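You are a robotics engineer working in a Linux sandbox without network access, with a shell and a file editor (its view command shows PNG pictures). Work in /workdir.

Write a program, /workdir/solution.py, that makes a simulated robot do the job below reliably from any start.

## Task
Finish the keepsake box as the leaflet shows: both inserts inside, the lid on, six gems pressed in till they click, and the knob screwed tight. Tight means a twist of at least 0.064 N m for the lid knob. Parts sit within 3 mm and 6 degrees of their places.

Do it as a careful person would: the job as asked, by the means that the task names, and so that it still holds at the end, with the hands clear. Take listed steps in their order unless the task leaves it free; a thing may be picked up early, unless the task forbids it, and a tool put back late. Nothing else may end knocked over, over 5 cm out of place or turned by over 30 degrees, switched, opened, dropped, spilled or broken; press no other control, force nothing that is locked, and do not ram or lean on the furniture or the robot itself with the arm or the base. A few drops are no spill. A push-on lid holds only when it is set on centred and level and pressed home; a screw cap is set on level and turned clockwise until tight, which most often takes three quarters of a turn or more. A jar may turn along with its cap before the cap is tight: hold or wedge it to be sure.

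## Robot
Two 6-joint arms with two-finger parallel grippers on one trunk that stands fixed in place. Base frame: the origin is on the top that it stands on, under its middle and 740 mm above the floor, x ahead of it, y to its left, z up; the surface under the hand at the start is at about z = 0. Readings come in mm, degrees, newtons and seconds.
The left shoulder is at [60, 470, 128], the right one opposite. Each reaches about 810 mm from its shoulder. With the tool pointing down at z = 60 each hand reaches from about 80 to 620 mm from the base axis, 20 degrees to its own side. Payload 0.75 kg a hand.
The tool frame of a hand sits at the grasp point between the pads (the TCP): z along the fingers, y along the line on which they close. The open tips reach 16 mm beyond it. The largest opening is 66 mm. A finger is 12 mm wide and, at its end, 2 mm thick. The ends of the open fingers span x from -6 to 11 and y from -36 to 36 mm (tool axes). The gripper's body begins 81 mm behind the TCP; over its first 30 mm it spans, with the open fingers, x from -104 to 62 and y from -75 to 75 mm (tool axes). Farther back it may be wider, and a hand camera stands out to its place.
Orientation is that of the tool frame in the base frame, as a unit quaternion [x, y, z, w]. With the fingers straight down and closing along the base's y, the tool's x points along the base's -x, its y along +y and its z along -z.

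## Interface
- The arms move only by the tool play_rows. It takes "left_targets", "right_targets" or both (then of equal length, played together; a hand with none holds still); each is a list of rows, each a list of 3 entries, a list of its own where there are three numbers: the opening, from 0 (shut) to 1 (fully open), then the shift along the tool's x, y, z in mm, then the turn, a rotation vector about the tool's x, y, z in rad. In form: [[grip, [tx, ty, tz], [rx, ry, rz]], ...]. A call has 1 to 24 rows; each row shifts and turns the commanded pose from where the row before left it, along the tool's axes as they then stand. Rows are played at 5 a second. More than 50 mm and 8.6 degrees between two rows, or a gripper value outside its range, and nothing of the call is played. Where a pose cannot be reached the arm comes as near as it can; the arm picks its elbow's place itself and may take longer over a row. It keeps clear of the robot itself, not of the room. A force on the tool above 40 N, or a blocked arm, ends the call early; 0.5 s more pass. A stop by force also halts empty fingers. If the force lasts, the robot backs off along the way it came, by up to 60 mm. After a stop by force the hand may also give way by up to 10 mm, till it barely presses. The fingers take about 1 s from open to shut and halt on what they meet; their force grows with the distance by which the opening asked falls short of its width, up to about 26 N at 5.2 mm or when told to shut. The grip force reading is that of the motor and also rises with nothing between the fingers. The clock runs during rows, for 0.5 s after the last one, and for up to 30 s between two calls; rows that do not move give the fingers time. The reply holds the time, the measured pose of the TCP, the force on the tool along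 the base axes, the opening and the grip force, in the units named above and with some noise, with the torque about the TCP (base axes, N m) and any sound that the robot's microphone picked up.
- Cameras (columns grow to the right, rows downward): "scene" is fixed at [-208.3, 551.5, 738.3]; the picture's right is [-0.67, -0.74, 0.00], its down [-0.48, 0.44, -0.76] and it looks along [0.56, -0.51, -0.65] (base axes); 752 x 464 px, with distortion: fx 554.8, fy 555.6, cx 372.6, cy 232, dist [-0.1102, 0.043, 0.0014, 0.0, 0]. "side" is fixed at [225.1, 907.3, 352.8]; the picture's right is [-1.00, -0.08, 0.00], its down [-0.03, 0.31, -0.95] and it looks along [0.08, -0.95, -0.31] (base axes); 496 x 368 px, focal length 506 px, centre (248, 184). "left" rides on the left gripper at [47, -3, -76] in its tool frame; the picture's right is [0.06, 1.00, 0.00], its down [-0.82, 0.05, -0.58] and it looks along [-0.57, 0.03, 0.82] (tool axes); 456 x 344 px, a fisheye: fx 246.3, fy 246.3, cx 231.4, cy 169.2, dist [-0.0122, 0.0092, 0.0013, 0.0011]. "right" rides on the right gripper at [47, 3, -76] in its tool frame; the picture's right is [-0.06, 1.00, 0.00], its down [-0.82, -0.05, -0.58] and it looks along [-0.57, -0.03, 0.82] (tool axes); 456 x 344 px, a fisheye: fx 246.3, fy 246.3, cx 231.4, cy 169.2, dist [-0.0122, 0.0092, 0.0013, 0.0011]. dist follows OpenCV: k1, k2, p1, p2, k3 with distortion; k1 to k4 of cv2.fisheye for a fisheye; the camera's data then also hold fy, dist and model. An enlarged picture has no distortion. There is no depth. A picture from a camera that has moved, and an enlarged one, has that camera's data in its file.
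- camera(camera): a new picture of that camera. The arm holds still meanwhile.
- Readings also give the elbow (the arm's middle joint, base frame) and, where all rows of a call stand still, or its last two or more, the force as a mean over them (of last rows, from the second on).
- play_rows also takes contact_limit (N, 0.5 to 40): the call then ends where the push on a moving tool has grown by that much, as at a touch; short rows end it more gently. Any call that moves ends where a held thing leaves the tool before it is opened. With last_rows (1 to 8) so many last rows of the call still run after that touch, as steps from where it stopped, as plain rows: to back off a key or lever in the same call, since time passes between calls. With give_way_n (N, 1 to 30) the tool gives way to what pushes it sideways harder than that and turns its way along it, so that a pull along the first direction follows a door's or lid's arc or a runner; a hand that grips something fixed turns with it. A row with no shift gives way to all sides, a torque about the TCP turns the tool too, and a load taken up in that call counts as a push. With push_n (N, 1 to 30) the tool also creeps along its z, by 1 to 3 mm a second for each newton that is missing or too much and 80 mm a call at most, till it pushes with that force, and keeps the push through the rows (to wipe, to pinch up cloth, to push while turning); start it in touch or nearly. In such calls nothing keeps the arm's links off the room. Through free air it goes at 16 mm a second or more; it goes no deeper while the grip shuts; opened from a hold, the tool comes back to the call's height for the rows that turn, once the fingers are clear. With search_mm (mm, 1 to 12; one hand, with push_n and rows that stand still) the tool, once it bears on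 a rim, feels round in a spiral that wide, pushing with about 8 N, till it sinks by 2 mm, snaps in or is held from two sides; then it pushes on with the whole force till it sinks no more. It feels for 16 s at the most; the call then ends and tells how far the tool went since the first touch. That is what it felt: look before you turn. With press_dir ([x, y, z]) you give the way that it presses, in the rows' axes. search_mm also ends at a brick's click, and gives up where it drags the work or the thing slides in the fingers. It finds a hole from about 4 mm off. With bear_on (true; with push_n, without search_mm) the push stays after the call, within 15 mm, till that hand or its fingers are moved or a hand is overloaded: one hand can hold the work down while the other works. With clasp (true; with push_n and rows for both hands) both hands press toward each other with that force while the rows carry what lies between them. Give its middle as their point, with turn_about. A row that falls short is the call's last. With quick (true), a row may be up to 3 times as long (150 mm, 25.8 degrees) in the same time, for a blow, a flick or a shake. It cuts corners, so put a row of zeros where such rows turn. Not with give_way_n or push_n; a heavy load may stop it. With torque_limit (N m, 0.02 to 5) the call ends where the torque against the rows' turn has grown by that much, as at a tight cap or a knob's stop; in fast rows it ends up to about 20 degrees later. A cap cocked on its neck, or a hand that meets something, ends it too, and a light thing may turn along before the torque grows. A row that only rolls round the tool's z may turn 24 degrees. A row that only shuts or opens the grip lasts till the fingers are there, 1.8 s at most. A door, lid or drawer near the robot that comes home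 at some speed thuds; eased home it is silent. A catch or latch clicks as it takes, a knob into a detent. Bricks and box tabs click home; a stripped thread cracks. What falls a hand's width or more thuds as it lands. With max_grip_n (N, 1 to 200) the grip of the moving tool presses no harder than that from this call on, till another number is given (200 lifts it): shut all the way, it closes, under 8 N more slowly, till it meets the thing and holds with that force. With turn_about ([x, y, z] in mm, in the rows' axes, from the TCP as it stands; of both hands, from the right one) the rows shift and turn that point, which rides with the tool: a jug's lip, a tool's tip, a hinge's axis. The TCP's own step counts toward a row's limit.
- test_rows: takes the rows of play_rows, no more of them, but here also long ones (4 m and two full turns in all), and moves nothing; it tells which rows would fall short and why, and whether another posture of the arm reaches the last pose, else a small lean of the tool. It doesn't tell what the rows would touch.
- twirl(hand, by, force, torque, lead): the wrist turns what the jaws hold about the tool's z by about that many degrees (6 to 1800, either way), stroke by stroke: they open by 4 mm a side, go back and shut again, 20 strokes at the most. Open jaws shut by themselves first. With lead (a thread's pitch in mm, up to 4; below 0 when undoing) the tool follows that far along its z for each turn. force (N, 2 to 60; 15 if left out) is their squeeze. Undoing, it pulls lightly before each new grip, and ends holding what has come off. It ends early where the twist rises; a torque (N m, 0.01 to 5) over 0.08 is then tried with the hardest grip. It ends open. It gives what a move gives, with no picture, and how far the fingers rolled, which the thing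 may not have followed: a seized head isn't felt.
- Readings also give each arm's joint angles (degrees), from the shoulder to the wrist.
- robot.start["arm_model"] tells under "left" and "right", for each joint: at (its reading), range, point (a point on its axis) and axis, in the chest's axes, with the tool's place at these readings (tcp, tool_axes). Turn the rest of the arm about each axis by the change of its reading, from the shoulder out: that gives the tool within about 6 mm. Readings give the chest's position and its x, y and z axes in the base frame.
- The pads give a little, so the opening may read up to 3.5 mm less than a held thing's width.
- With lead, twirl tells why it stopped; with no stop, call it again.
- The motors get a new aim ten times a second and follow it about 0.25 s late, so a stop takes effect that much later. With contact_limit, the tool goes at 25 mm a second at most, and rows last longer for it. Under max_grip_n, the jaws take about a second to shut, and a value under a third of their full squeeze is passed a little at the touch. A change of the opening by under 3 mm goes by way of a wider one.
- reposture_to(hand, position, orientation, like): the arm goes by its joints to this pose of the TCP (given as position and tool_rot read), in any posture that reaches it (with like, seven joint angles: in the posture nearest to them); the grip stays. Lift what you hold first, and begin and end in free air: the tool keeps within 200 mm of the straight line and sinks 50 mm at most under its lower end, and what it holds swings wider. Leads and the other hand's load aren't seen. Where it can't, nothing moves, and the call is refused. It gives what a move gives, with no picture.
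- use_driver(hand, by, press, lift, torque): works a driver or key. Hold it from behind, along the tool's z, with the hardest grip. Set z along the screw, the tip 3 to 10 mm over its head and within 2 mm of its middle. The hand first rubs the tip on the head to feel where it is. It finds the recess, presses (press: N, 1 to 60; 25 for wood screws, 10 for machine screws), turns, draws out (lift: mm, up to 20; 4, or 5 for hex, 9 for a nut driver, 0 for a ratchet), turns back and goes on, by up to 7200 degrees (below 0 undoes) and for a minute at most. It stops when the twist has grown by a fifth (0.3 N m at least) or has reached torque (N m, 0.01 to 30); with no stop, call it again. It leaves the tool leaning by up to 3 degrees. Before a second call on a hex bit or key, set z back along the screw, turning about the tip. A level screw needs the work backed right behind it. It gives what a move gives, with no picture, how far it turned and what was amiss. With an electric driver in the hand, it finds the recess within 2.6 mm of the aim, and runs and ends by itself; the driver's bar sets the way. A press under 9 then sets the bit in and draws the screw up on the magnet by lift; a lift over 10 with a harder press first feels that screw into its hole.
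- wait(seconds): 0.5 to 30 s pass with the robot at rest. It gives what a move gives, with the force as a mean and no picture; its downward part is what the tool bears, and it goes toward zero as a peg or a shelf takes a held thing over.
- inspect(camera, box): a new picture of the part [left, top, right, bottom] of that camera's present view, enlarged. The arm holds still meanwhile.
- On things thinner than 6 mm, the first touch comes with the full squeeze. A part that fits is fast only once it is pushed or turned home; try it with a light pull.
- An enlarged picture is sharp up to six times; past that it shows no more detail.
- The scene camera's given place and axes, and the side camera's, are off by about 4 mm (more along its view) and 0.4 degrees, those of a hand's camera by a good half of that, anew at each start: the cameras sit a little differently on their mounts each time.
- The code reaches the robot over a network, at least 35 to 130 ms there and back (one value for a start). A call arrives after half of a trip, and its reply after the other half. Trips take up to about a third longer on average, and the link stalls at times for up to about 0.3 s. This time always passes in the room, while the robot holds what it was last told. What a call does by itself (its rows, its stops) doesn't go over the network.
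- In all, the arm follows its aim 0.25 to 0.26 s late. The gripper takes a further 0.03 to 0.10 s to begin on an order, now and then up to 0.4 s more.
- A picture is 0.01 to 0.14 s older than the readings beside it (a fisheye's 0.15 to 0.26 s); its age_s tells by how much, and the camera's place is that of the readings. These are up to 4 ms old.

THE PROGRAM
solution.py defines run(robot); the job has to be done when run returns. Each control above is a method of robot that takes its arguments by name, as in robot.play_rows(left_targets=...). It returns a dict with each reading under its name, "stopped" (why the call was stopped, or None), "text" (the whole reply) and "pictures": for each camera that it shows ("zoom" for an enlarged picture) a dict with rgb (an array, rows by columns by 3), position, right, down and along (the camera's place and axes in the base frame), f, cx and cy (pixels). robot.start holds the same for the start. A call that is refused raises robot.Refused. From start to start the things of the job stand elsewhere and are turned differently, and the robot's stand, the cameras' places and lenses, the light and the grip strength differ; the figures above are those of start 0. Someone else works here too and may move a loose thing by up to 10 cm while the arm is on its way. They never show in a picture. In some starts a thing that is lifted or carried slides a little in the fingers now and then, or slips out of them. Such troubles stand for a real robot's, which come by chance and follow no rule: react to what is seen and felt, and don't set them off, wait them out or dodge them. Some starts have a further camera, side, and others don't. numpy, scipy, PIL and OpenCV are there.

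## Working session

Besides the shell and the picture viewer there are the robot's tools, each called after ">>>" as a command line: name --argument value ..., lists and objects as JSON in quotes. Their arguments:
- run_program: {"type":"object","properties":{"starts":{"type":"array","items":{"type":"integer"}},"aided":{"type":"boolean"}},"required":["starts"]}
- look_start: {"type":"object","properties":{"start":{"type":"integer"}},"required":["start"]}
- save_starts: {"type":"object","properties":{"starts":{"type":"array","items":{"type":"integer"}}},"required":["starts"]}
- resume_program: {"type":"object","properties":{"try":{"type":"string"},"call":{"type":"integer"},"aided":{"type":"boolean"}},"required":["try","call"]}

Start 0 reads:
time: 0.0
left_position: [301.3, 186.3, 251.7]
left_tool_rot: [0.002, 1.0, 0.008, -0.007]
left_wrist_force: [0.3, -0.4, -0.4]
left_moment: [0.0, 0.0, 0.01]
left_grip_width: 66.0
left_grip_force: 0.0
left_joint angles: [49.6, 3.5, 0.0, 81.2, 0.0, 96.5, 49.4]
left_elbow: [110.0, 410.9, 423.9]
right_position: [275.2, -84.3, 263.1]
right_tool_rot: [-0.003, 1.0, -0.01, -0.006]
right_wrist_force: [0.1, -0.7, 0.1]
right_moment: [-0.02, 0.01, 0.02]
right_grip_width: 66.0
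right_grip_force: 0.0
right_joint angles: [60.8, 19.2, 0.0, 57.1, 0.1, 105.0, 60.4]
right_elbow: [135.8, -334.8, 392.1]
chest position: [-0.1, 0.1, 128.1]
chest axes: [[1.0, 0.0, 0.0], [0.0, 1.0, 0.0], [0.0, 0.0, 1.0]]
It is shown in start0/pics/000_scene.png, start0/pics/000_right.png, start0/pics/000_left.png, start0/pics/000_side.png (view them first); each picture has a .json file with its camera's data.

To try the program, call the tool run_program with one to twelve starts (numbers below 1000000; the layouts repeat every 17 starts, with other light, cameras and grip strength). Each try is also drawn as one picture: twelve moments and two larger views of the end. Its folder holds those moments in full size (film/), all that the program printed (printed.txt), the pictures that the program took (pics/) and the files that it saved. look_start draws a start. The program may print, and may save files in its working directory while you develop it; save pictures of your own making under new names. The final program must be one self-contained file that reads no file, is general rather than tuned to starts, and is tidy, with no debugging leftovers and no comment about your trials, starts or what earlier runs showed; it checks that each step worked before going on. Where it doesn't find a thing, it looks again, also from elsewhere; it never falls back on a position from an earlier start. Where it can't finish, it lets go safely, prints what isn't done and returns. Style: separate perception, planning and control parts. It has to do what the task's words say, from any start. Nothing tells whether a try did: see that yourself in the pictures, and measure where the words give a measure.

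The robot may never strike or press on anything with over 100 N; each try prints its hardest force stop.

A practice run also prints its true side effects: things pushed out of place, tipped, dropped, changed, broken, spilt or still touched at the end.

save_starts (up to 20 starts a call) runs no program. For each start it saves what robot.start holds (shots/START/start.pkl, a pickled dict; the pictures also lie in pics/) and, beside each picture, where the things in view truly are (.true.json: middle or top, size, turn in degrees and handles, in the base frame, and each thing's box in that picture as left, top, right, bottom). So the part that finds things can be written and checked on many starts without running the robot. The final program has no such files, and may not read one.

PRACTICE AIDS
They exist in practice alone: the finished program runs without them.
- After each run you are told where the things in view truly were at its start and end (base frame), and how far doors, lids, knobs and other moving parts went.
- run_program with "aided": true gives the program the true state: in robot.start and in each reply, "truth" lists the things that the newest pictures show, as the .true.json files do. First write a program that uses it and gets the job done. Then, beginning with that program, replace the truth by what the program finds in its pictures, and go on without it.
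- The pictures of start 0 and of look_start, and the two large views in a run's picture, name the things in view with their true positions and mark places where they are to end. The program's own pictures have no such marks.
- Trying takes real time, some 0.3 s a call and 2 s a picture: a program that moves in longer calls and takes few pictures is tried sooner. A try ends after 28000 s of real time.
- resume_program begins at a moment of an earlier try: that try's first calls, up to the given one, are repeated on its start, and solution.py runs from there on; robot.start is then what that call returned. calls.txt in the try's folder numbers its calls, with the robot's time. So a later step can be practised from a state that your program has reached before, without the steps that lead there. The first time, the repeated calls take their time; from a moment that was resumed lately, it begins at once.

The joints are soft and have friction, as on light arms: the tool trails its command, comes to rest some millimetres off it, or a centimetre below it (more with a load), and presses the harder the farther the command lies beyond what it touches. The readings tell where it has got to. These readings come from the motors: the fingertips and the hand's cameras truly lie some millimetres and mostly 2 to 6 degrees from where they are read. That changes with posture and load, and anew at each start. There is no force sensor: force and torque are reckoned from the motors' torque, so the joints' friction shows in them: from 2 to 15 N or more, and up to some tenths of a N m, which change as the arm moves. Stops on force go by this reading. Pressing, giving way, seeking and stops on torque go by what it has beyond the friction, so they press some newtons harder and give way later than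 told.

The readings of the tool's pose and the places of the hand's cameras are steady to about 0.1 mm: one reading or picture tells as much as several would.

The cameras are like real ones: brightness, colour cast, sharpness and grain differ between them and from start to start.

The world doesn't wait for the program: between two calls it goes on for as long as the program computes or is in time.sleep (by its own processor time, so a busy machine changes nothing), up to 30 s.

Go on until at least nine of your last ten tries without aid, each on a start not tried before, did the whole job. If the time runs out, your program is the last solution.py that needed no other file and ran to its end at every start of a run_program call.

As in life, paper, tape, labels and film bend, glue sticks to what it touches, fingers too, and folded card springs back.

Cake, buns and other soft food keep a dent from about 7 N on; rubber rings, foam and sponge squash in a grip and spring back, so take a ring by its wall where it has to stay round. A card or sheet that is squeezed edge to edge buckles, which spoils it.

```bash
cd /workdir && ls -laR . | head -50 && for f in start0/pics/*.json; do echo $f; cat $f; echo; done; nproc; free -g; python3 -c "import cv2, numpy, scipy; print(cv2.__version__, numpy.__version__, scipy.__version__)"
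```

```text
.:
total 16
drwxr-xr-x  4 agent agent 4096 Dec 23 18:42 .
drwxr-xr-x 22 root  root  4096 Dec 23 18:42 ..
drwxr-xr-x  2 agent agent 4096 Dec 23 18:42 pics
drwxr-xr-x  3 agent agent 4096 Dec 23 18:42 start0

./pics:
total 8
drwxr-xr-x 2 agent agent 4096 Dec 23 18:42 .
drwxr-xr-x 4 agent agent 4096 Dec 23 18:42 ..

./start0:
total 12
drwxr-xr-x 3 agent agent 4096 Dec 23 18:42 .
drwxr-xr-x 4 agent agent 4096 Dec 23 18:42 ..
drwxr-xr-x 2 agent agent 4096 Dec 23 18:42 pics

./start0/pics:
total 1240
drwxr-xr-x 2 agent agent   4096 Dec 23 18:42 .
drwxr-xr-x 3 agent agent   4096 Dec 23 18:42 ..
-rw-r--r-- 1 agent agent    269 Jan  1  1970 000_left.json
-rw-r--r-- 1 agent agent 223096 Jan  1  1970 000_left.png
-rw-r--r-- 1 agent agent    272 Jan  1  1970 000_right.json
-rw-r--r-- 1 agent agent 244249 Jan  1  1970 000_right.png
-rw-r--r-- 1 agent agent    271 Jan  1  1970 000_scene.json
-rw-r--r-- 1 agent agent 469233 Jan  1  1970 000_scene.png
-rw-r--r-- 1 agent agent    195 Jan  1  1970 000_side.json
-rw-r--r-- 1 agent agent 300677 Jan  1  1970 000_side.png
start0/pics/000_left.json
{"position": [254.3, 183.6, 327.5], "right": [-0.0556, 0.9984, 0.0172], "down": [0.825, 0.0363, 0.564], "along": [0.5624, 0.0456, -0.8256], "f": 246.3, "cx": 231.4, "cy": 169.2, "fy": 246.3, "dist": [-0.0122, 0.0092, 0.0013, 0.0011], "model": "fisheye", "age_s": 0.153}
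start0/pics/000_right.json
{"position": [229.7, -80.2, 339.5], "right": [0.0539, 0.9984, -0.0193], "down": [0.8245, -0.0336, 0.565], "along": [0.5633, -0.0463, -0.8249], "f": 246.3, "cx": 231.4, "cy": 169.2, "fy": 246.3, "dist": [-0.0122, 0.0092, 0.0013, 0.0011], "model": "fisheye", "age_s": 0.233}
start0/pics/000_scene.json
{"position": [-208.3, 551.5, 738.3], "right": [-0.6708, -0.7416, 0.0], "down": [-0.4849, 0.4386, -0.7566], "along": [0.5611, -0.5075, -0.6539], "f": 554.8, "cx": 372.6, "cy": 232.0, "fy": 555.6, "dist": [-0.1102, 0.043, 0.0014, 0.0, 0], "model": "radial", "age_s": 0.019}
start0/pics/000_side.json
{"position": [225.1, 907.3, 352.8], "right": [-0.9965, -0.0831, 0.0], "down": [-0.0257, 0.3088, -0.9508], "along": [0.079, -0.9475, -0.3099], "f": 505.5, "cx": 248.0, "cy": 184.0, "age_s": 0.043}
2
               total        used        free      shared  buff/cache   available
Mem:               3           0           3           0           0           3
Swap:              0           0           0
4.12.0 2.3.5 1.16.1
```

View /workdir/start0/pics/000_scene.png

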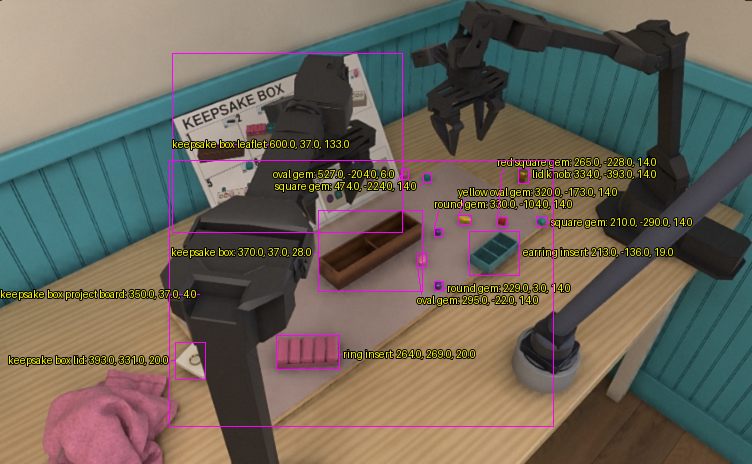

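View /workdir/start0/pics/000_right.png

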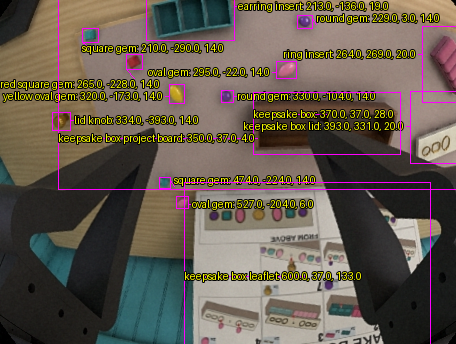

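View /workdir/start0/pics/000_left.png

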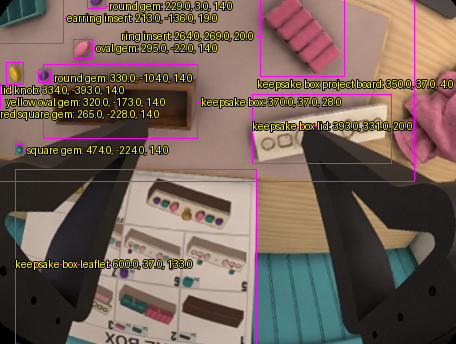

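View /workdir/start0/pics/000_side.png

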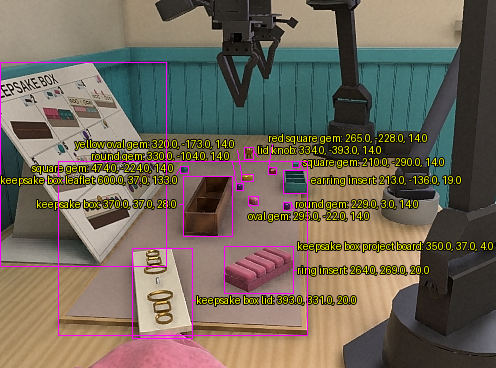

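>>> save_starts --starts '[0,1,2,3,4,5,6,7,8,9,10,11,12,13,14,15,16]'

```text
shots/0: start.pkl, pics/000_scene.true.json, pics/000_right.true.json, pics/000_left.true.json, pics/000_side.true.json
shots/1: start.pkl, pics/000_scene.true.json, pics/000_right.true.json, pics/000_left.true.json, pics/000_side.true.json
shots/2: start.pkl, pics/000_scene.true.json, pics/000_right.true.json, pics/000_left.true.json, pics/000_side.true.json
shots/3: start.pkl, pics/000_scene.true.json, pics/000_right.true.json, pics/000_left.true.json, pics/000_side.true.json
shots/4: start.pkl, pics/000_scene.true.json, pics/000_right.true.json, pics/000_left.true.json, pics/000_side.true.json
shots/5: start.pkl, pics/000_scene.true.json, pics/000_right.true.json, pics/000_left.true.json, pics/000_side.true.json
shots/6: start.pkl, pics/000_scene.true.json, pics/000_right.true.json, pics/000_left.true.json, pics/000_side.true.json
shots/7: start.pkl, pics/000_scene.true.json, pics/000_right.true.json, pics/000_left.true.json, pics/000_side.true.json
shots/8: start.pkl, pics/000_scene.true.json, pics/000_right.true.json, pics/000_left.true.json, pics/000_side.true.json
shots/9: start.pkl, pics/000_scene.true.json, pics/000_right.true.json, pics/000_left.true.json, pics/000_side.true.json
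shots/10: start.pkl, pics/000_scene.true.json, pics/000_right.true.json, pics/000_left.true.json, pics/000_side.true.json
shots/11: start.pkl, pics/000_scene.true.json, pics/000_right.true.json, pics/000_left.true.json, pics/000_side.true.json
shots/12: start.pkl, pics/000_scene.true.json, pics/000_right.true.json, pics/000_left.true.json, pics/000_side.true.json
shots/13: start.pkl, pics/000_scene.true.json, pics/000_right.true.json, pics/000_left.true.json, pics/000_side.true.json
shots/14: start.pkl, pics/000_scene.true.json, pics/000_right.true.json, pics/000_left.true.json, pics/000_side.true.json
shots/15: start.pkl, pics/000_scene.true.json, pics/000_right.true.json, pics/000_left.true.json, pics/000_side.true.json
shots/16: start.pkl, pics/000_scene.true.json, pics/000_right.true.json, pics/000_left.true.json, pics/000_side.true.json
```

```bash
cd /workdir && ls shots/0 shots/0/pics; cat shots/0/pics/000_scene.true.json; echo; python3 -c "
import pickle
d=pickle.load(open('shots/0/start.pkl','rb'))
for k,v in d.items():
    if k=='pictures':
        for c,p in v.items(): print(c,{a:(b if a!='rgb' else b.shape) for a,b in p.items()})
    else: print(k,':',v)
"
```

```text
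shots/0:
pics
start.pkl

shots/0/pics:
000_left.json
000_left.png
000_left.true.json
000_right.json
000_right.png
000_right.true.json
000_scene.json
000_scene.png
000_scene.true.json
000_side.json
000_side.png
000_side.true.json
{"time_s": 0.0, "things": [{"name": "ring insert", "centre": [264.0, 269.0, 20.0], "size": [96.0, 46.0, 24.0], "yaw": -128.0, "tilt": 0, "foot_top_z": [8.0, 32.0], "box": [276, 335, 339, 369]}, {"name": "earring insert", "centre": [213.0, -136.0, 19.0], "size": [96.0, 46.0, 22.0], "yaw": 92.0, "tilt": 0, "foot_top_z": [8.0, 30.0], "box": [469, 231, 519, 275]}, {"name": "keepsake box lid", "centre": [393.0, 331.0, 20.0], "size": [210.0, 58.0, 23.0], "yaw": 109.0, "tilt": 0, "foot_top_z": [8.0, 31.0], "box": [175, 342, 205, 379]}, {"name": "oval gem", "centre": [527.0, -204.0, 6.0], "size": [16.0, 27.0, 13.0], "yaw": -135.0, "tilt": 0, "foot_top_z": [0.0, 13.0], "box": [401, 169, 408, 179]}, {"name": "oval gem", "centre": [295.0, -22.0, 14.0], "size": [16.0, 27.0, 13.0], "yaw": 38.0, "tilt": 0, "foot_top_z": [8.0, 21.0], "box": [417, 253, 426, 266]}, {"name": "square gem", "centre": [210.0, -290.0, 14.0], "size": [16.0, 16.0, 13.0], "yaw": -93.0, "tilt": 0, "foot_top_z": [8.0, 21.0], "box": [536, 216, 547, 226]}, {"name": "square gem", "centre": [474.0, -224.0, 14.0], "size": [16.0, 16.0, 13.0], "yaw": -24.0, "tilt": 0, "foot_top_z": [8.0, 21.0], "box": [423, 173, 431, 182]}, {"name": "round gem", "centre": [229.0, 3.0, 14.0], "size": [15.0, 15.0, 13.0], "yaw": -153.0, "tilt": 0, "foot_top_z": [8.0, 21.0], "box": [434, 281, 443, 290]}, {"name": "round gem", "centre": [330.0, -104.0, 14.0], "size": [15.0, 15.0, 13.0], "yaw": -132.0, "tilt": 0, "foot_top_z": [8.0, 21.0], "box": [434, 228, 442, 236]}, {"name": "lid knob", "centre": [334.0, -393.0, 14.0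], "size": [24.0, 24.0, 29.0], "yaw": -29.0, "tilt": 0, "foot_top_z": [0.0, 29.0], "box": [518, 168, 528, 183]}, {"name": "yellow oval gem", "centre": [320.0, -173.0, 14.0], "size": [16.0, 27.0, 13.0], "yaw": -70.0, "tilt": 0, "foot_top_z": [8.0, 21.0], "box": [458, 215, 471, 224]}, {"name": "keepsake box", "centre": [370.0, 37.0, 28.0], "size": [210.0, 58.0, 40.0], "yaw": -90.0, "tilt": 0, "foot_top_z": [8.0, 48.0], "box": [318, 210, 422, 291]}, {"name": "red square gem", "centre": [265.0, -228.0, 14.0], "size": [16.0, 16.0, 13.0], "yaw": -70.0, "tilt": 0, "foot_top_z": [8.0, 21.0], "box": [497, 217, 507, 226]}, {"name": "keepsake box project board", "centre": [350.0, 37.0, 4.0], "size": [720.0, 300.0, 8.0], "yaw": -90.0, "tilt": 0, "foot_top_z": [0.0, 8.0], "box": [169, 160, 553, 426]}, {"name": "keepsake box leaflet", "centre": [600.0, 37.0, 133.0], "size": [420.0, 193.0, 265.0], "yaw": -90.0, "tilt": 0, "foot_top_z": [0.0, 265.0], "box": [172, 53, 402, 232]}]}
stopped : None
text : time: 0.0
left_position: [301.3, 186.3, 251.7]
left_tool_rot: [0.002, 1.0, 0.008, -0.007]
left_wrist_force: [0.3, -0.4, -0.4]
left_moment: [0.0, 0.0, 0.01]
left_grip_width: 66.0
left_grip_force: 0.0
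left_joint angles: [49.6, 3.5, 0.0, 81.2, 0.0, 96.5, 49.4]
left_elbow: [110.0, 410.9, 423.9]
right_position: [275.2, -84.3, 263.1]
right_tool_rot: [-0.003, 1.0, -0.01, -0.006]
right_wrist_force: [0.1, -0.7, 0.1]
right_moment: [-0.02, 0.01, 0.02]
right_grip_width: 66.0
right_grip_force: 0.0
right_joint angles: [60.8, 19.2, 0.0, 57.1, 0.1, 105.0, 60.4]
right_elbow: [135.8, -334.8, 392.1]
chest position: [-0.1, 0.1, 128.1]
chest axes: [[1.0, 0.0, 0.0], [0.0, 1.0, 0.0], [0.0, 0.0, 1.0]]
time : 0.0
left_position : [301.3, 186.3, 251.7]
left_tool_rot : [0.002, 1.0, 0.008, -0.007]
left_wrist_force : [0.3, -0.4, -0.4]
left_moment : [0.0, 0.0, 0.01]
left_grip_width : 66.0
left_grip_force : 0.0
left_joint angles : [49.6, 3.5, 0.0, 81.2, 0.0, 96.5, 49.4]
left_elbow : [110.0, 410.9, 423.9]
right_position : [275.2, -84.3, 263.1]
right_tool_rot : [-0.003, 1.0, -0.01, -0.006]
right_wrist_force : [0.1, -0.7, 0.1]
right_moment : [-0.02, 0.01, 0.02]
right_grip_width : 66.0
right_grip_force : 0.0
right_joint angles : [60.8, 19.2, 0.0, 57.1, 0.1, 105.0, 60.4]
right_elbow : [135.8, -334.8, 392.1]
chest position : [-0.1, 0.1, 128.1]
chest axes : [[1.0, 0.0, 0.0], [0.0, 1.0, 0.0], [0.0, 0.0, 1.0]]
scene {'position': array([-208.3,  551.5,  738.3]), 'right': array([-0.6708, -0.7416,  0.    ]), 'down': array([-0.4849,  0.4386, -0.7566]), 'along': array([ 0.5611, -0.5075, -0.6539]), 'f': 554.8, 'cx': 372.6, 'cy': 232.0, 'fy': 555.6, 'dist': array([-0.1102,  0.043 ,  0.0014,  0.    ,  0.    ]), 'model': 'radial', 'age_s': 0.019, 'rgb': (464, 752, 3)}
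right {'position': array([229.7, -80.2, 339.5]), 'right': array([ 0.0539,  0.9984, -0.0193]), 'down': array([ 0.8245, -0.0336,  0.565 ]), 'along': array([ 0.5633, -0.0463, -0.8249]), 'f': 246.3, 'cx': 231.4, 'cy': 169.2, 'fy': 246.3, 'dist': array([-0.0122,  0.0092,  0.0013,  0.0011]), 'model': 'fisheye', 'age_s': 0.233, 'rgb': (344, 456, 3)}
left {'position': array([254.3, 183.6, 327.5]), 'right': array([-0.0556,  0.9984,  0.0172]), 'down': array([0.825 , 0.0363, 0.564 ]), 'along': array([ 0.5624,  0.0456, -0.8256]), 'f': 246.3, 'cx': 231.4, 'cy': 169.2, 'fy': 246.3, 'dist': array([-0.0122,  0.0092,  0.0013,  0.0011]), 'model': 'fisheye', 'age_s': 0.153, 'rgb': (344, 456, 3)}
side {'position': array([225.1, 907.3, 352.8]), 'right': array([-0.9965, -0.0831,  0.    ]), 'down': array([-0.0257,  0.3088, -0.9508]), 'along': array([ 0.079 , -0.9475, -0.3099]), 'f': 505.5, 'cx': 248.0, 'cy': 184.0, 'age_s': 0.043, 'rgb': (368, 496, 3)}
arm_model : {'left': {'at': [49.63, 3.51, 0.0, 81.22, 0.04, 96.5, 49.42], 'range': [[-175.0, 175.0], [-104.0, 70.0], [0.0, 0.0], [2.0, 178.0], [-175.0, 175.0], [-105.0, 126.0], [-175.0, 175.0]], 'point': [[60.0, 470.0, -48.0], [60.0, 470.0, 0.0], [60.0, 470.0, 0.0], [110.4, 410.7, 295.8], [239.4, 259.0, 314.2], [303.9, 183.1, 323.4], [302.4, 184.8, 218.7]], 'axis': [[0.0, 0.0, -1.0], [0.7619, 0.6478, 0.0], [0.0, 0.0, 0.0], [0.7619, 0.6478, 0.0], [-0.645, 0.7586, -0.092], [0.7619, 0.6477, -0.0006], [0.0143, -0.0158, 0.9998]], 'slides': [False, False, False, False, False, False, False], 'tcp': [301.1, 186.3, 123.7], 'tool_axes': [[-0.9999, 0.0028, 0.0135], [0.0031, 0.9999, 0.0158], [-0.0135, 0.0158, -0.9998]]}, 'right': {'at': [60.83, 19.21, 0.0, 57.09, 0.1, 105.02, 60.44], 'range': [[-175.0, 175.0], [-104.0, 70.0], [0.0, 0.0], [2.0, 178.0], [-175.0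, 175.0], [-105.0, 126.0], [-175.0, 175.0]], 'point': [[60.0, -470.0, -48.0], [60.0, -470.0, 0.0], [60.0, -470.0, 0.0], [135.5, -334.7, 263.7], [230.2, -165.1, 311.1], [277.6, -80.2, 334.8], [276.3, -82.2, 230.1]], 'axis': [[0.0, 0.0, 1.0], [-0.8732, 0.4874, 0.0], [0.0, 0.0, 0.0], [-0.8732, 0.4874, 0.0], [0.4735, 0.8483, 0.2369], [-0.8734, 0.487, 0.0017], [-0.0127, -0.0192, -0.9997]], 'slides': [False, False, False, False, False, False, False], 'tcp': [275.1, -84.1, 135.1], 'tool_axes': [[-0.9999, -0.0064, 0.012], [-0.0066, 0.9998, -0.0191], [-0.0119, -0.0192, -0.9997]]}}
```

```bash
cd /workdir && python3 -c "
import json,glob,pickle
for s in range(17):
    th={}
    for c in ['scene','side','left','right']:
        try: d=json.load(open(f'shots/{s}/pics/000_{c}.true.json'))
        except Exception as e: continue
        for t in d['things']:
            th[(t['name'],tuple(t['centre']))]=t
    d=pickle.load(open(f'shots/{s}/start.pkl','rb'))
    print('START',s,list(d['pictures']),d['left_position'],d['right_position'],d['chest position'], d['pictures']['scene']['position'])
    for k in sorted(th):
        t=th[k]
        print('   ',t['name'].ljust(28),t['centre'],t['size'],t['yaw'],t['tilt'],t['foot_top_z'],{a:b for a,b in t.items() if a not in ('name','centre','size','yaw','tilt','foot_top_z','box')})
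"
```

```text
START 0 ['scene', 'right', 'left', 'side'] [301.3, 186.3, 251.7] [275.2, -84.3, 263.1] [-0.1, 0.1, 128.1] [-208.3  551.5  738.3]
    earring insert               [213.0, -136.0, 19.0] [96.0, 46.0, 22.0] 92.0 0 [8.0, 30.0] {}
    keepsake box                 [370.0, 37.0, 28.0] [210.0, 58.0, 40.0] -90.0 0 [8.0, 48.0] {}
    keepsake box leaflet         [600.0, 37.0, 133.0] [420.0, 193.0, 265.0] -90.0 0 [0.0, 265.0] {}
    keepsake box lid             [393.0, 331.0, 20.0] [210.0, 58.0, 23.0] 109.0 0 [8.0, 31.0] {}
    keepsake box project board   [350.0, 37.0, 4.0] [720.0, 300.0, 8.0] -90.0 0 [0.0, 8.0] {}
    lid knob                     [334.0, -393.0, 14.0] [24.0, 24.0, 29.0] -29.0 0 [0.0, 29.0] {}
    oval gem                     [295.0, -22.0, 14.0] [16.0, 27.0, 13.0] 38.0 0 [8.0, 21.0] {}
    oval gem                     [527.0, -204.0, 6.0] [16.0, 27.0, 13.0] -135.0 0 [0.0, 13.0] {}
    red square gem               [265.0, -228.0, 14.0] [16.0, 16.0, 13.0] -70.0 0 [8.0, 21.0] {}
    ring insert                  [264.0, 269.0, 20.0] [96.0, 46.0, 24.0] -128.0 0 [8.0, 32.0] {}
    round gem                    [229.0, 3.0, 14.0] [15.0, 15.0, 13.0] -153.0 0 [8.0, 21.0] {}
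    round gem                    [330.0, -104.0, 14.0] [15.0, 15.0, 13.0] -132.0 0 [8.0, 21.0] {}
    square gem                   [210.0, -290.0, 14.0] [16.0, 16.0, 13.0] -93.0 0 [8.0, 21.0] {}
    square gem                   [474.0, -224.0, 14.0] [16.0, 16.0, 13.0] -24.0 0 [8.0, 21.0] {}
    yellow oval gem              [320.0, -173.0, 14.0] [16.0, 27.0, 13.0] -70.0 0 [8.0, 21.0] {}
START 1 ['scene', 'right', 'left', 'side'] [361.7, 208.5, 225.7] [339.8, -88.2, 224.8] [0.1, 0.0, 128.0] [581.3 751.6 661.6]
    earring insert               [167.0, -109.0, 16.0] [96.0, 46.0, 22.0] 33.0 6 [0.0, 32.0] {}
    keepsake box                 [370.0, 87.0, 28.0] [210.0, 58.0, 40.0] -90.0 0 [8.0, 48.0] {}
    keepsake box leaflet         [600.0, 87.0, 133.0] [420.0, 193.0, 265.0] -90.0 0 [0.0, 265.0] {}
    keepsake box lid             [499.0, 360.0, 20.0] [210.0, 58.0, 23.0] -1.0 0 [8.0, 31.0] {}
    keepsake box project board   [350.0, 87.0, 4.0] [720.0, 300.0, 8.0] -90.0 0 [0.0, 8.0] {}
    lid knob                     [227.0, -10.0, 22.0] [24.0, 24.0, 29.0] -21.0 0 [8.0, 37.0] {}
    oval gem                     [435.0, 14.0, 14.0] [16.0, 27.0, 13.0] -30.0 0 [8.0, 21.0] {}
    oval gem                     [465.0, -88.0, 14.0] [16.0, 27.0, 13.0] -12.0 0 [8.0, 21.0] {}
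    red square gem               [265.0, -178.0, 14.0] [16.0, 16.0, 13.0] -70.0 0 [8.0, 21.0] {}
    ring insert                  [278.0, 351.0, 20.0] [96.0, 46.0, 24.0] 105.0 0 [8.0, 32.0] {}
    round gem                    [239.0, 81.0, 14.0] [15.0, 15.0, 13.0] 105.0 0 [8.0, 21.0] {}
    round gem                    [484.0, -263.0, 14.0] [15.0, 15.0, 13.0] 2.0 0 [8.0, 21.0] {}
    square gem                   [294.0, -3.0, 14.0] [16.0, 16.0, 13.0] 54.0 0 [8.0, 21.0] {}
    square gem                   [348.0, -74.0, 14.0] [16.0, 16.0, 13.0] 145.0 0 [8.0, 21.0] {}
    yellow oval gem              [320.0, -123.0, 14.0] [16.0, 27.0, 13.0] -70.0 0 [8.0, 21.0] {}
START 2 ['scene', 'right', 'left', 'side'] [324.8, 140.1, 252.8] [322.8, -141.9, 250.9] [-0.1, -0.0, 128.3] [ 511.9   39.3 1045.1]
    earring insert               [186.0, -42.0, 19.0] [96.0, 46.0, 22.0] 149.0 0 [8.0, 30.0] {}
    keepsake box                 [320.0, 87.0, 28.0] [210.0, 58.0, 40.0] -90.0 0 [8.0, 48.0] {}
    keepsake box leaflet         [555.0, 90.0, 133.0] [420.0, 193.0, 265.0] -91.0 0 [0.0, 265.0] {}
    keepsake box lid             [356.0, 384.0, 20.0] [210.0, 58.0, 23.0] -74.0 0 [8.0, 31.0] {}
    keepsake box project board   [300.0, 87.0, 4.0] [720.0, 300.0, 8.0] -90.0 0 [0.0, 8.0] {}
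    lid knob                     [110.0, 87.0, 14.0] [24.0, 24.0, 29.0] 93.0 0 [0.0, 29.0] {}
    oval gem                     [207.0, 269.0, 14.0] [16.0, 27.0, 13.0] -180.0 0 [8.0, 21.0] {}
    oval gem                     [281.0, -292.0, 6.0] [16.0, 27.0, 13.0] -41.0 0 [0.0, 13.0] {}
    red square gem               [215.0, -178.0, 14.0] [16.0, 16.0, 13.0] -70.0 0 [8.0, 21.0] {}
    ring insert                  [224.0, 361.0, 20.0] [96.0, 46.0, 24.0] 116.0 0 [8.0, 32.0] {}
    round gem                    [421.0, 181.0, 14.0] [15.0, 15.0, 13.0] 112.0 0 [8.0, 21.0] {}
    round gem                    [460.0, -185.0, 6.0] [15.0, 15.0, 13.0] -171.0 0 [0.0, 13.0] {}
    square gem                   [96.0, -134.0, 6.0] [16.0, 16.0, 13.0] 106.0 0 [0.0, 13.0] {}
    square gem                   [431.0, -258.0, 14.0] [16.0, 16.0, 13.0] 49.0 0 [8.0, 21.0] {}
    yellow oval gem              [270.0, -123.0, 14.0] [16.0, 27.0, 13.0] -70.0 0 [8.0, 21.0] {}
START 3 ['scene', 'right', 'left', 'side'] [334.1, 113.0, 224.6] [302.0, -183.1, 264.5] [-0.0, 0.0, 128.0] [-88.4 451.5 834.9]
    earring insert               [264.0, -305.0, 19.0] [96.0, 46.0, 22.0] 12.0 0 [8.0, 30.0] {}
    keepsake box                 [370.0, 37.0, 28.0] [210.0, 58.0, 40.0] -90.0 0 [8.0, 48.0] {}
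    keepsake box leaflet         [609.0, 1.0, 133.0] [420.0, 193.0, 265.0] -90.0 0 [0.0, 265.0] {}
    keepsake box lid             [261.0, 245.0, 20.0] [210.0, 58.0, 23.0] -23.0 0 [8.0, 31.0] {}
    keepsake box project board   [350.0, 37.0, 4.0] [720.0, 300.0, 8.0] -90.0 0 [0.0, 8.0] {}
    lid knob                     [342.0, -220.0, 22.0] [24.0, 24.0, 29.0] 117.0 0 [8.0, 37.0] {}
    oval gem                     [221.0, -71.0, 14.0] [16.0, 27.0, 13.0] 149.0 0 [8.0, 21.0] {}
    oval gem                     [240.0, -166.0, 14.0] [16.0, 27.0, 13.0] -29.0 0 [8.0, 21.0] {}
    red square gem               [265.0, -228.0, 14.0] [16.0, 16.0, 13.0] -70.0 0 [8.0, 21.0] {}
    ring insert                  [218.0, 71.0, 20.0] [96.0, 46.0, 24.0] 63.0 0 [8.0, 32.0] {}
    round gem                    [115.0, -157.0, 6.0] [15.0, 15.0, 13.0] -147.0 0 [0.0, 13.0] {}
    round gem                    [490.0, -276.0, 14.0] [15.0, 15.0, 13.0] -92.0 0 [8.0, 21.0] {}
    square gem                   [145.0, 21.0, 6.0] [16.0, 16.0, 13.0] 132.0 0 [0.0, 13.0] {}
    square gem                   [442.0, -145.0, 14.0] [16.0, 16.0, 13.0] -155.0 0 [8.0, 21.0] {}
    yellow oval gem              [320.0, -173.0, 14.0] [16.0, 27.0, 13.0] -70.0 0 [8.0, 21.0] {}
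START 4 ['scene', 'right', 'left', 'side'] [312.4, 165.5, 225.6] [328.3, -127.3, 247.4] [-0.1, 0.2, 128.1] [-196.9  415.2  903.5]
    earring insert               [420.0, -399.0, 11.0] [96.0, 46.0, 22.0] -49.0 0 [0.0, 22.0] {}
    keepsake box                 [370.0, 37.0, 28.0] [210.0, 58.0, 40.0] -90.0 0 [8.0, 48.0] {}
    keepsake box leaflet         [605.0, 12.0, 133.0] [420.0, 193.0, 265.0] -90.0 0 [0.0, 265.0] {}
    keepsake box lid             [269.0, 129.0, 20.0] [210.0, 58.0, 23.0] 88.0 0 [8.0, 31.0] {}
    keepsake box project board   [350.0, 37.0, 4.0] [720.0, 300.0, 8.0] -90.0 0 [0.0, 8.0] {}
    lid knob                     [219.0, -310.0, 22.0] [24.0, 24.0, 29.0] -105.0 0 [8.0, 37.0] {}
    oval gem                     [227.0, -193.0, 14.0] [16.0, 27.0, 13.0] 178.0 0 [8.0, 21.0] {}
    oval gem                     [292.0, 2.0, 14.0] [16.0, 27.0, 13.0] 89.0 0 [8.0, 21.0] {}
    red square gem               [265.0, -228.0, 14.0] [16.0, 16.0, 13.0] -70.0 0 [8.0, 21.0] {}
    ring insert                  [285.0, 319.0, 20.0] [96.0, 46.0, 24.0] 148.0 0 [8.0, 32.0] {}
    round gem                    [259.0, -340.0, 6.0] [15.0, 15.0, 13.0] 52.0 0 [0.0, 13.0] {}
    round gem                    [292.0, -394.0, 6.0] [15.0, 15.0, 13.0] -90.0 0 [0.0, 13.0] {}
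    square gem                   [205.0, 27.0, 14.0] [16.0, 16.0, 13.0] 59.0 0 [8.0, 21.0] {}
    square gem                   [446.0, -67.0, 14.0] [16.0, 16.0, 13.0] 140.0 0 [8.0, 21.0] {}
    yellow oval gem              [320.0, -173.0, 14.0] [16.0, 27.0, 13.0] -70.0 0 [8.0, 21.0] {}
START 5 ['scene', 'right', 'left', 'side'] [342.3, 85.9, 224.2] [287.9, -205.7, 301.2] [-0.1, 0.0, 128.1] [ 80.4 851.5 350.8]
    earring insert               [428.0, -386.0, 16.0] [96.0, 46.0, 22.0] -2.0 13 [0.0, 33.0] {}
    keepsake box                 [370.0, -13.0, 28.0] [210.0, 58.0, 40.0] -90.0 0 [8.0, 48.0] {}
    keepsake box leaflet         [602.0, 12.0, 133.0] [420.0, 193.0, 265.0] -90.0 0 [0.0, 265.0] {}
    keepsake box lid             [433.0, 272.0, 20.0] [210.0, 58.0, 23.0] 93.0 0 [8.0, 31.0] {}
    keepsake box project board   [350.0, -13.0, 4.0] [720.0, 300.0, 8.0] -90.0 0 [0.0, 8.0] {}
    lid knob                     [417.0, -452.0, 14.0] [24.0, 24.0, 29.0] -130.0 0 [0.0, 29.0] {}
    oval gem                     [243.0, -347.0, 14.0] [16.0, 27.0, 13.0] -30.0 0 [8.0, 21.0] {}
    oval gem                     [275.0, -133.0, 14.0] [16.0, 27.0, 13.0] -15.0 0 [8.0, 21.0] {}
    red square gem               [265.0, -278.0, 14.0] [16.0, 16.0, 13.0] -70.0 0 [8.0, 21.0] {}
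    ring insert                  [226.0, 63.0, 20.0] [96.0, 46.0, 24.0] -74.0 0 [8.0, 32.0] {}
    round gem                    [510.0, -293.0, 6.0] [15.0, 15.0, 13.0] 135.0 0 [0.0, 13.0] {}
    round gem                    [556.0, -279.0, 6.0] [15.0, 15.0, 13.0] 110.0 0 [0.0, 13.0] {}
    square gem                   [131.0, -57.0, 6.0] [16.0, 16.0, 13.0] -3.0 0 [0.0, 13.0] {}
    square gem                   [432.0, 8.0, 14.0] [16.0, 16.0, 13.0] 11.0 0 [8.0, 21.0] {}
    yellow oval gem              [320.0, -223.0, 14.0] [16.0, 27.0, 13.0] -70.0 0 [8.0, 21.0] {}
START 6 ['scene', 'right', 'left', 'side'] [337.8, 100.7, 224.4] [297.1, -191.5, 279.3] [-0.1, 0.1, 128.1] [-324.   614.5  759. ]
    earring insert               [391.0, -307.0, 19.0] [96.0, 46.0, 22.0] -73.0 0 [8.0, 30.0] {}
    keepsake box                 [320.0, 37.0, 28.0] [210.0, 58.0, 40.0] -90.0 0 [8.0, 48.0] {}
    keepsake box leaflet         [554.0, 124.0, 133.0] [420.0, 193.0, 265.0] -90.0 0 [0.0, 265.0] {}
    keepsake box lid             [316.0, 310.0, 20.0] [210.0, 58.0, 23.0] 116.0 0 [8.0, 31.0] {}
    keepsake box project board   [300.0, 37.0, 4.0] [720.0, 300.0, 8.0] -90.0 0 [0.0, 8.0] {}
    lid knob                     [167.0, -88.0, 22.0] [24.0, 24.0, 29.0] 81.0 0 [8.0, 37.0] {}
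    oval gem                     [99.0, -198.0, 6.0] [16.0, 27.0, 13.0] 47.0 0 [0.0, 13.0] {}
    oval gem                     [140.0, 91.0, 8.0] [16.0, 27.0, 13.0] -105.0 90 [-2.0, 18.0] {}
    red square gem               [215.0, -228.0, 14.0] [16.0, 16.0, 13.0] -70.0 0 [8.0, 21.0] {}
    ring insert                  [166.0, 253.0, 20.0] [96.0, 46.0, 24.0] 69.0 0 [8.0, 32.0] {}
    round gem                    [218.0, -298.0, 14.0] [15.0, 15.0, 13.0] 164.0 0 [8.0, 21.0] {}
    round gem                    [316.0, -103.0, 14.0] [15.0, 15.0, 13.0] -60.0 0 [8.0, 21.0] {}
    square gem                   [244.0, -359.0, 6.0] [16.0, 16.0, 13.0] -11.0 0 [0.0, 13.0] {}
    square gem                   [333.0, -208.0, 14.0] [16.0, 16.0, 13.0] -147.0 0 [8.0, 21.0] {}
    yellow oval gem              [270.0, -173.0, 14.0] [16.0, 27.0, 13.0] -70.0 0 [8.0, 21.0] {}
START 7 ['scene', 'right', 'left', 'side'] [386.2, 438.1, 257.8] [394.6, -469.5, 202.0] [0.0, -0.2, 128.1] [ -58.4 -502.2  962.9]
    earring insert               [188.0, -282.0, 18.0] [96.0, 46.0, 22.0] -139.0 8 [0.0, 36.0] {}
    keepsake box                 [320.0, 87.0, 28.0] [210.0, 58.0, 40.0] -90.0 0 [8.0, 48.0] {}
    keepsake box leaflet         [556.0, 90.0, 133.0] [420.0, 193.0, 265.0] -89.0 0 [0.0, 265.0] {}
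    keepsake box lid             [354.0, 370.0, 20.0] [210.0, 58.0, 23.0] -77.0 0 [8.0, 31.0] {}
    keepsake box project board   [300.0, 87.0, 4.0] [720.0, 300.0, 8.0] -90.0 0 [0.0, 8.0] {}
    lid knob                     [344.0, -151.0, 22.0] [24.0, 24.0, 29.0] -166.0 0 [8.0, 37.0] {}
    oval gem                     [155.0, 43.0, 14.0] [16.0, 27.0, 13.0] 65.0 0 [8.0, 21.0] {}
    oval gem                     [247.0, -22.0, 14.0] [16.0, 27.0, 13.0] -111.0 0 [8.0, 21.0] {}Traceback (most recent call last):
  File "<string>", line 14, in <module>
    print('   ',t['name'].ljust(28),t['centre'],t['size'],t['yaw'],t['tilt'],t['foot_top_z'],{a:b for a,b in t.items() if a not in ('name','centre','size','yaw','tilt','foot_top_z','box')})
                                                ~^^^^^^^^
KeyError: 'size'
```

```bash
cd /workdir && python3 -c "
import json,glob,pickle
for s in range(7,17):
    th={}
    for c in ['scene','side','left','right']:
        try: d=json.load(open(f'shots/{s}/pics/000_{c}.true.json'))
        except Exception as e: continue
        for t in d['things']:
            th[(t['name'],tuple(t.get('centre',t.get('top',[]))))]=t
    d=pickle.load(open(f'shots/{s}/start.pkl','rb'))
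    print('START',s,list(d['pictures']),d['left_position'],d['right_position'], d['pictures']['scene']['position'])
    for k in sorted(th):
        t=th[k]
        if 'size' not in t: print('   ',t); continue
        if t['name'] in('red square gem','yellow oval gem','keepsake box project board'): continue
        print('   ',t['name'].replace('keepsake ','').ljust(14),*[int(x) for x in t['centre']],'yaw',int(t['yaw']),'tilt %d'%t['tilt'] if t['tilt'] else '')
"
```

```text
START 7 ['scene', 'right', 'left', 'side'] [386.2, 438.1, 257.8] [394.6, -469.5, 202.0] [ -58.4 -502.2  962.9]
    earring insert 188 -282 18 yaw -139 tilt 8
    box            320 87 28 yaw -90 
    box leaflet    556 90 133 yaw -89 
    box lid        354 370 20 yaw -77 
    lid knob       344 -151 22 yaw -166 
    oval gem       155 43 14 yaw 65 
    oval gem       247 -22 14 yaw -111 
    {'name': 'pink t-shirt', 'centre': [276.0, 626.0, 32.0], 'corners': [[172.0, 628.0, 11.0], [326.0, 512.0, 12.0], [386.0, 607.0, 6.0], [203.0, 723.0, 4.0]], 'top_z': 108.0, 'own_corners': [[191.0, 612.0, 2.0], [268.0, 630.0, 1.0], [324.0, 528.0, 1.0], [219.0, 700.0, 1.0]], 'lies_open': 0.2, 'neck': [366.0, 599.0, 2.0]}
    ring insert    206 394 20 yaw 38 
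    round gem      254 55 14 yaw 19 
    round gem      444 -251 14 yaw -178 
    square gem     171 -202 14 yaw -30 
    square gem     197 167 14 yaw 166 
START 8 ['scene', 'right', 'left', 'side'] [307.1, 175.9, 282.5] [275.7, -82.5, 276.2] [-380.9  643.7 1145.6]
    earring insert 152 -50 19 yaw -86 
    box            320 87 28 yaw -90 
    box leaflet    553 87 133 yaw -89 
    box lid        234 360 20 yaw -88 
    lid knob       409 -81 22 yaw 69 
    oval gem       351 -62 14 yaw -154 
    oval gem       354 -190 14 yaw -77 
    ring insert    403 74 20 yaw -110 
    round gem      208 -258 14 yaw 72 
    round gem      351 -299 6 yaw -11 tilt 180
    square gem     197 107 14 yaw -179 
    square gem     409 -250 14 yaw -13 
START 9 ['scene', 'right', 'left', 'side'] [324.7, 140.9, 273.6] [324.8, -136.5, 257.9] [-185.7 -597.1  723.1]
    earring insert 447 -366 19 yaw 90 
    box            370 -13 28 yaw -90 
    box leaflet    605 -14 133 yaw -89 
    box lid        402 254 20 yaw 87 
    lid knob       313 -104 22 yaw 88 
    oval gem       268 -379 12 yaw 15 tilt 32
    oval gem       268 -149 14 yaw -122 
    ring insert    289 309 20 yaw 59 
    round gem      153 -212 6 yaw 106 
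    round gem      447 -43 14 yaw 52 
    square gem     208 -247 14 yaw 27 
    square gem     531 -314 6 yaw -137 tilt 180
START 10 ['scene', 'right', 'left', 'side'] [367.0, 351.4, 293.1] [394.5, -469.9, 201.8] [-133.6 -511.3  946.9]
    earring insert 402 15 19 yaw -97 
    box            320 87 28 yaw -90 
    box leaflet    559 72 133 yaw -91 
    box lid        302 386 20 yaw 88 
    lid knob       446 -271 22 yaw 152 
    oval gem       160 -168 14 yaw 2 
    oval gem       316 -269 14 yaw -3 
    {'name': 'pink t-shirt', 'centre': [276.0, 626.0, 32.0], 'corners': [[172.0, 628.0, 11.0], [326.0, 512.0, 12.0], [386.0, 607.0, 6.0], [203.0, 723.0, 4.0]], 'top_z': 108.0, 'own_corners': [[191.0, 612.0, 2.0], [268.0, 630.0, 1.0], [324.0, 528.0, 1.0], [219.0, 700.0, 1.0]], 'lies_open': 0.2, 'neck': [366.0, 599.0, 2.0]}
    ring insert    182 256 20 yaw 105 
    round gem      171 99 14 yaw -83 
    round gem      294 -346 6 yaw 23 
    square gem     265 -188 14 yaw 70 
    square gem     396 -130 14 yaw -47 
START 11 ['scene', 'right', 'left', 'side'] [323.0, 143.5, 265.8] [310.6, -169.0, 282.8] [-97.6 -18.4 648.3]
    earring insert 289 -393 19 yaw 171 
    box            370 -63 28 yaw -90 
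    box leaflet    608 -48 133 yaw -89 
    box lid        475 248 20 yaw 177 
    lid knob       172 -231 14 yaw -162 
    oval gem       411 -211 14 yaw -35 
    oval gem       526 -394 6 yaw 155 tilt 180
    {'name': 'pink t-shirt', 'centre': [326.0, 477.0, 32.0], 'corners': [[222.0, 478.0, 11.0], [376.0, 362.0, 12.0], [435.0, 457.0, 6.0], [253.0, 573.0, 4.0]], 'top_z': 108.0, 'own_corners': [[240.0, 462.0, 2.0], [318.0, 481.0, 1.0], [374.0, 378.0, 1.0], [269.0, 550.0, 1.0]], 'lies_open': 0.2, 'neck': [415.0, 449.0, 2.0], 'box': [452, 38, 511, 141]}
    ring insert    278 195 20 yaw -28 
    round gem      332 -490 6 yaw -28 
    round gem      455 -208 14 yaw -33 
    square gem     219 -218 14 yaw -106 
    square gem     449 -45 14 yaw 26 
START 12 ['scene', 'right', 'left', 'side'] [356.9, 217.8, 225.9] [347.1, -53.5, 223.5] [ 25.4 660.3 768.2]
    earring insert 230 -280 18 yaw -10 tilt 13
    box            320 87 28 yaw -90 
    box leaflet    550 87 133 yaw -90 
    box lid        400 263 20 yaw -88 
    lid knob       397 -133 22 yaw 111 
    oval gem       309 249 14 yaw 93 
    oval gem       409 -84 14 yaw -85 
    ring insert    167 309 20 yaw 57 
    round gem      173 -201 14 yaw 38 
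    round gem      316 -54 14 yaw 162 
    square gem     184 -102 14 yaw 21 
    square gem     271 -194 14 yaw 61 
START 13 ['scene', 'right', 'left', 'side'] [341.1, 89.6, 224.5] [361.8, -208.3, 226.1] [-94.4  29.1 998.1]
    earring insert 198 -284 18 yaw 103 tilt 8
    box            320 87 28 yaw -90 
    box leaflet    559 95 133 yaw -91 
    box lid        214 230 20 yaw 80 
    lid knob       307 -331 14 yaw 107 
    oval gem       417 185 14 yaw -43 
    oval gem       421 -128 14 yaw 116 
    ring insert    198 15 20 yaw -151 
    round gem      206 -57 14 yaw 34 
    round gem      444 -162 14 yaw -84 
    square gem     128 -184 6 yaw -21 tilt 180
    square gem     369 -170 14 yaw 6 
START 14 ['scene', 'right', 'left', 'side'] [325.2, 138.2, 259.1] [358.8, -213.6, 225.7] [-233.8 -567.7  720. ]
    earring insert 286 49 19 yaw 73 
    box            370 37 28 yaw -90 
    box leaflet    600 37 133 yaw -90 
    box lid        332 353 20 yaw 176 
    lid knob       224 -217 22 yaw -86 
    oval gem       301 -261 14 yaw -79 
    oval gem       455 -72 14 yaw 64 
    ring insert    246 221 20 yaw -60 
    round gem      174 -22 6 yaw 103 tilt 180
    round gem      416 -382 6 yaw 117 
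    square gem     189 -337 6 yaw -107 
    square gem     458 -116 14 yaw -133 
START 15 ['scene', 'right', 'left', 'side'] [311.5, 280.0, 328.5] [285.8, -25.9, 223.9] [521.8 713.8 723.2]
    earring insert 299 -256 19 yaw 25 
    box            320 87 28 yaw -90 
    box leaflet    561 39 133 yaw -89 
    box lid        386 327 20 yaw -94 
    lid knob       423 23 22 yaw -5 
    oval gem       158 -314 6 yaw 40 
    oval gem       180 -32 14 yaw 140 
    ring insert    265 349 20 yaw 88 
    round gem      223 -5 14 yaw -137 
    round gem      372 164 14 yaw -167 
    square gem     232 121 14 yaw -74 
    square gem     422 58 14 yaw 83 
START 16 ['scene', 'right', 'left', 'side'] [351.2, 226.4, 226.0] [346.2, -64.5, 224.1] [  24.  -479.4  929.1]
    earring insert 356 -94 19 yaw -173 
    box            320 87 28 yaw -90 
    box leaflet    553 109 133 yaw -90 
    box lid        233 397 20 yaw -153 
    lid knob       488 -154 14 yaw 173 
    oval gem       265 97 14 yaw 17 
    oval gem       457 -202 11 yaw -123 tilt 31
    ring insert    167 255 20 yaw -97 
    round gem      367 -291 6 yaw 180 
    round gem      392 -335 6 yaw -48 
    square gem     162 -16 14 yaw -39 
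    square gem     428 1 14 yaw 113 
```

```bash
cd /workdir && mkdir -p v && python3 -c "
import pickle,numpy as np,cv2
ims=[]
for s in range(17):
    d=pickle.load(open(f'shots/{s}/start.pkl','rb'))
    im=d['pictures']['scene']['rgb'][:,:,::-1].copy()
    print(s,im.shape,{c:p['rgb'].shape for c,p in d['pictures'].items()}, d['pictures']['left']['f'], d['pictures']['left'].get('model'),d['pictures']['scene']['f'])
    im=cv2.resize(im,(752,464))
    cv2.putText(im,str(s),(10,30),0,1,(0,0,255),2)
    ims.append(im)
ims.append(ims[0]*0)
for k in range(3):
    g=ims[k*6:k*6+6]
    cv2.imwrite(f'v/scenes{k}.png',np.vstack([np.hstack(g[i:i+2]) for i in (0,2,4)]))
"
```

```text
0 (464, 752, 3) {'scene': (464, 752, 3), 'right': (344, 456, 3), 'left': (344, 456, 3), 'side': (368, 496, 3)} 246.3 fisheye 554.8
1 (464, 752, 3) {'scene': (464, 752, 3), 'right': (344, 456, 3), 'left': (344, 456, 3), 'side': (368, 496, 3)} 246.3 fisheye 480.4
2 (464, 752, 3) {'scene': (464, 752, 3), 'right': (344, 456, 3), 'left': (344, 456, 3), 'side': (368, 496, 3)} 246.3 fisheye 549.0
3 (464, 752, 3) {'scene': (464, 752, 3), 'right': (344, 456, 3), 'left': (344, 456, 3), 'side': (368, 496, 3)} 246.3 fisheye 473.2
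4 (464, 752, 3) {'scene': (464, 752, 3), 'right': (344, 456, 3), 'left': (344, 456, 3), 'side': (368, 496, 3)} 246.3 fisheye 551.0
5 (464, 752, 3) {'scene': (464, 752, 3), 'right': (344, 456, 3), 'left': (344, 456, 3), 'side': (368, 496, 3)} 246.3 fisheye 554.8
6 (464, 752, 3) {'scene': (464, 752, 3), 'right': (344, 456, 3), 'left': (344, 456, 3), 'side': (368, 496, 3)} 246.3 fisheye 554.8
7 (464, 752, 3) {'scene': (464, 752, 3), 'right': (344, 456, 3), 'left': (344, 456, 3), 'side': (368, 496, 3)} 246.3 fisheye 461.1
8 (464, 752, 3) {'scene': (464, 752, 3), 'right': (344, 456, 3), 'left': (344, 456, 3), 'side': (368, 496, 3)} 246.3 fisheye 554.8
9 (464, 752, 3) {'scene': (464, 752, 3), 'right': (344, 456, 3), 'left': (344, 456, 3), 'side': (368, 496, 3)} 246.3 fisheye 533.1
10 (464, 752, 3) {'scene': (464, 752, 3), 'right': (344, 456, 3), 'left': (344, 456, 3), 'side': (368, 496, 3)} 246.3 fisheye 554.8
11 (464, 752, 3) {'scene': (464, 752, 3), 'right': (344, 456, 3), 'left': (344, 456, 3), 'side': (368, 496, 3)} 246.3 fisheye 318.4
12 (464, 752, 3) {'scene': (464, 752, 3), 'right': (344, 456, 3), 'left': (344, 456, 3), 'side': (368, 496, 3)} 246.3 fisheye 554.8
13 (464, 752, 3) {'scene': (464, 752, 3), 'right': (344, 456, 3), 'left': (344, 456, 3), 'side': (368, 496, 3)} 246.3 fisheye 497.5
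14 (464, 752, 3) {'scene': (464, 752, 3), 'right': (344, 456, 3), 'left': (344, 456, 3), 'side': (368, 496, 3)} 246.3 fisheye 495.6
15 (464, 752, 3) {'scene': (464, 752, 3), 'right': (344, 456, 3), 'left': (344, 456, 3), 'side': (368, 496, 3)} 246.3 fisheye 498.9
16 (464, 752, 3) {'scene': (464, 752, 3), 'right': (344, 456, 3), 'left': (344, 456, 3), 'side': (368, 496, 3)} 246.3 fisheye 466.7
```

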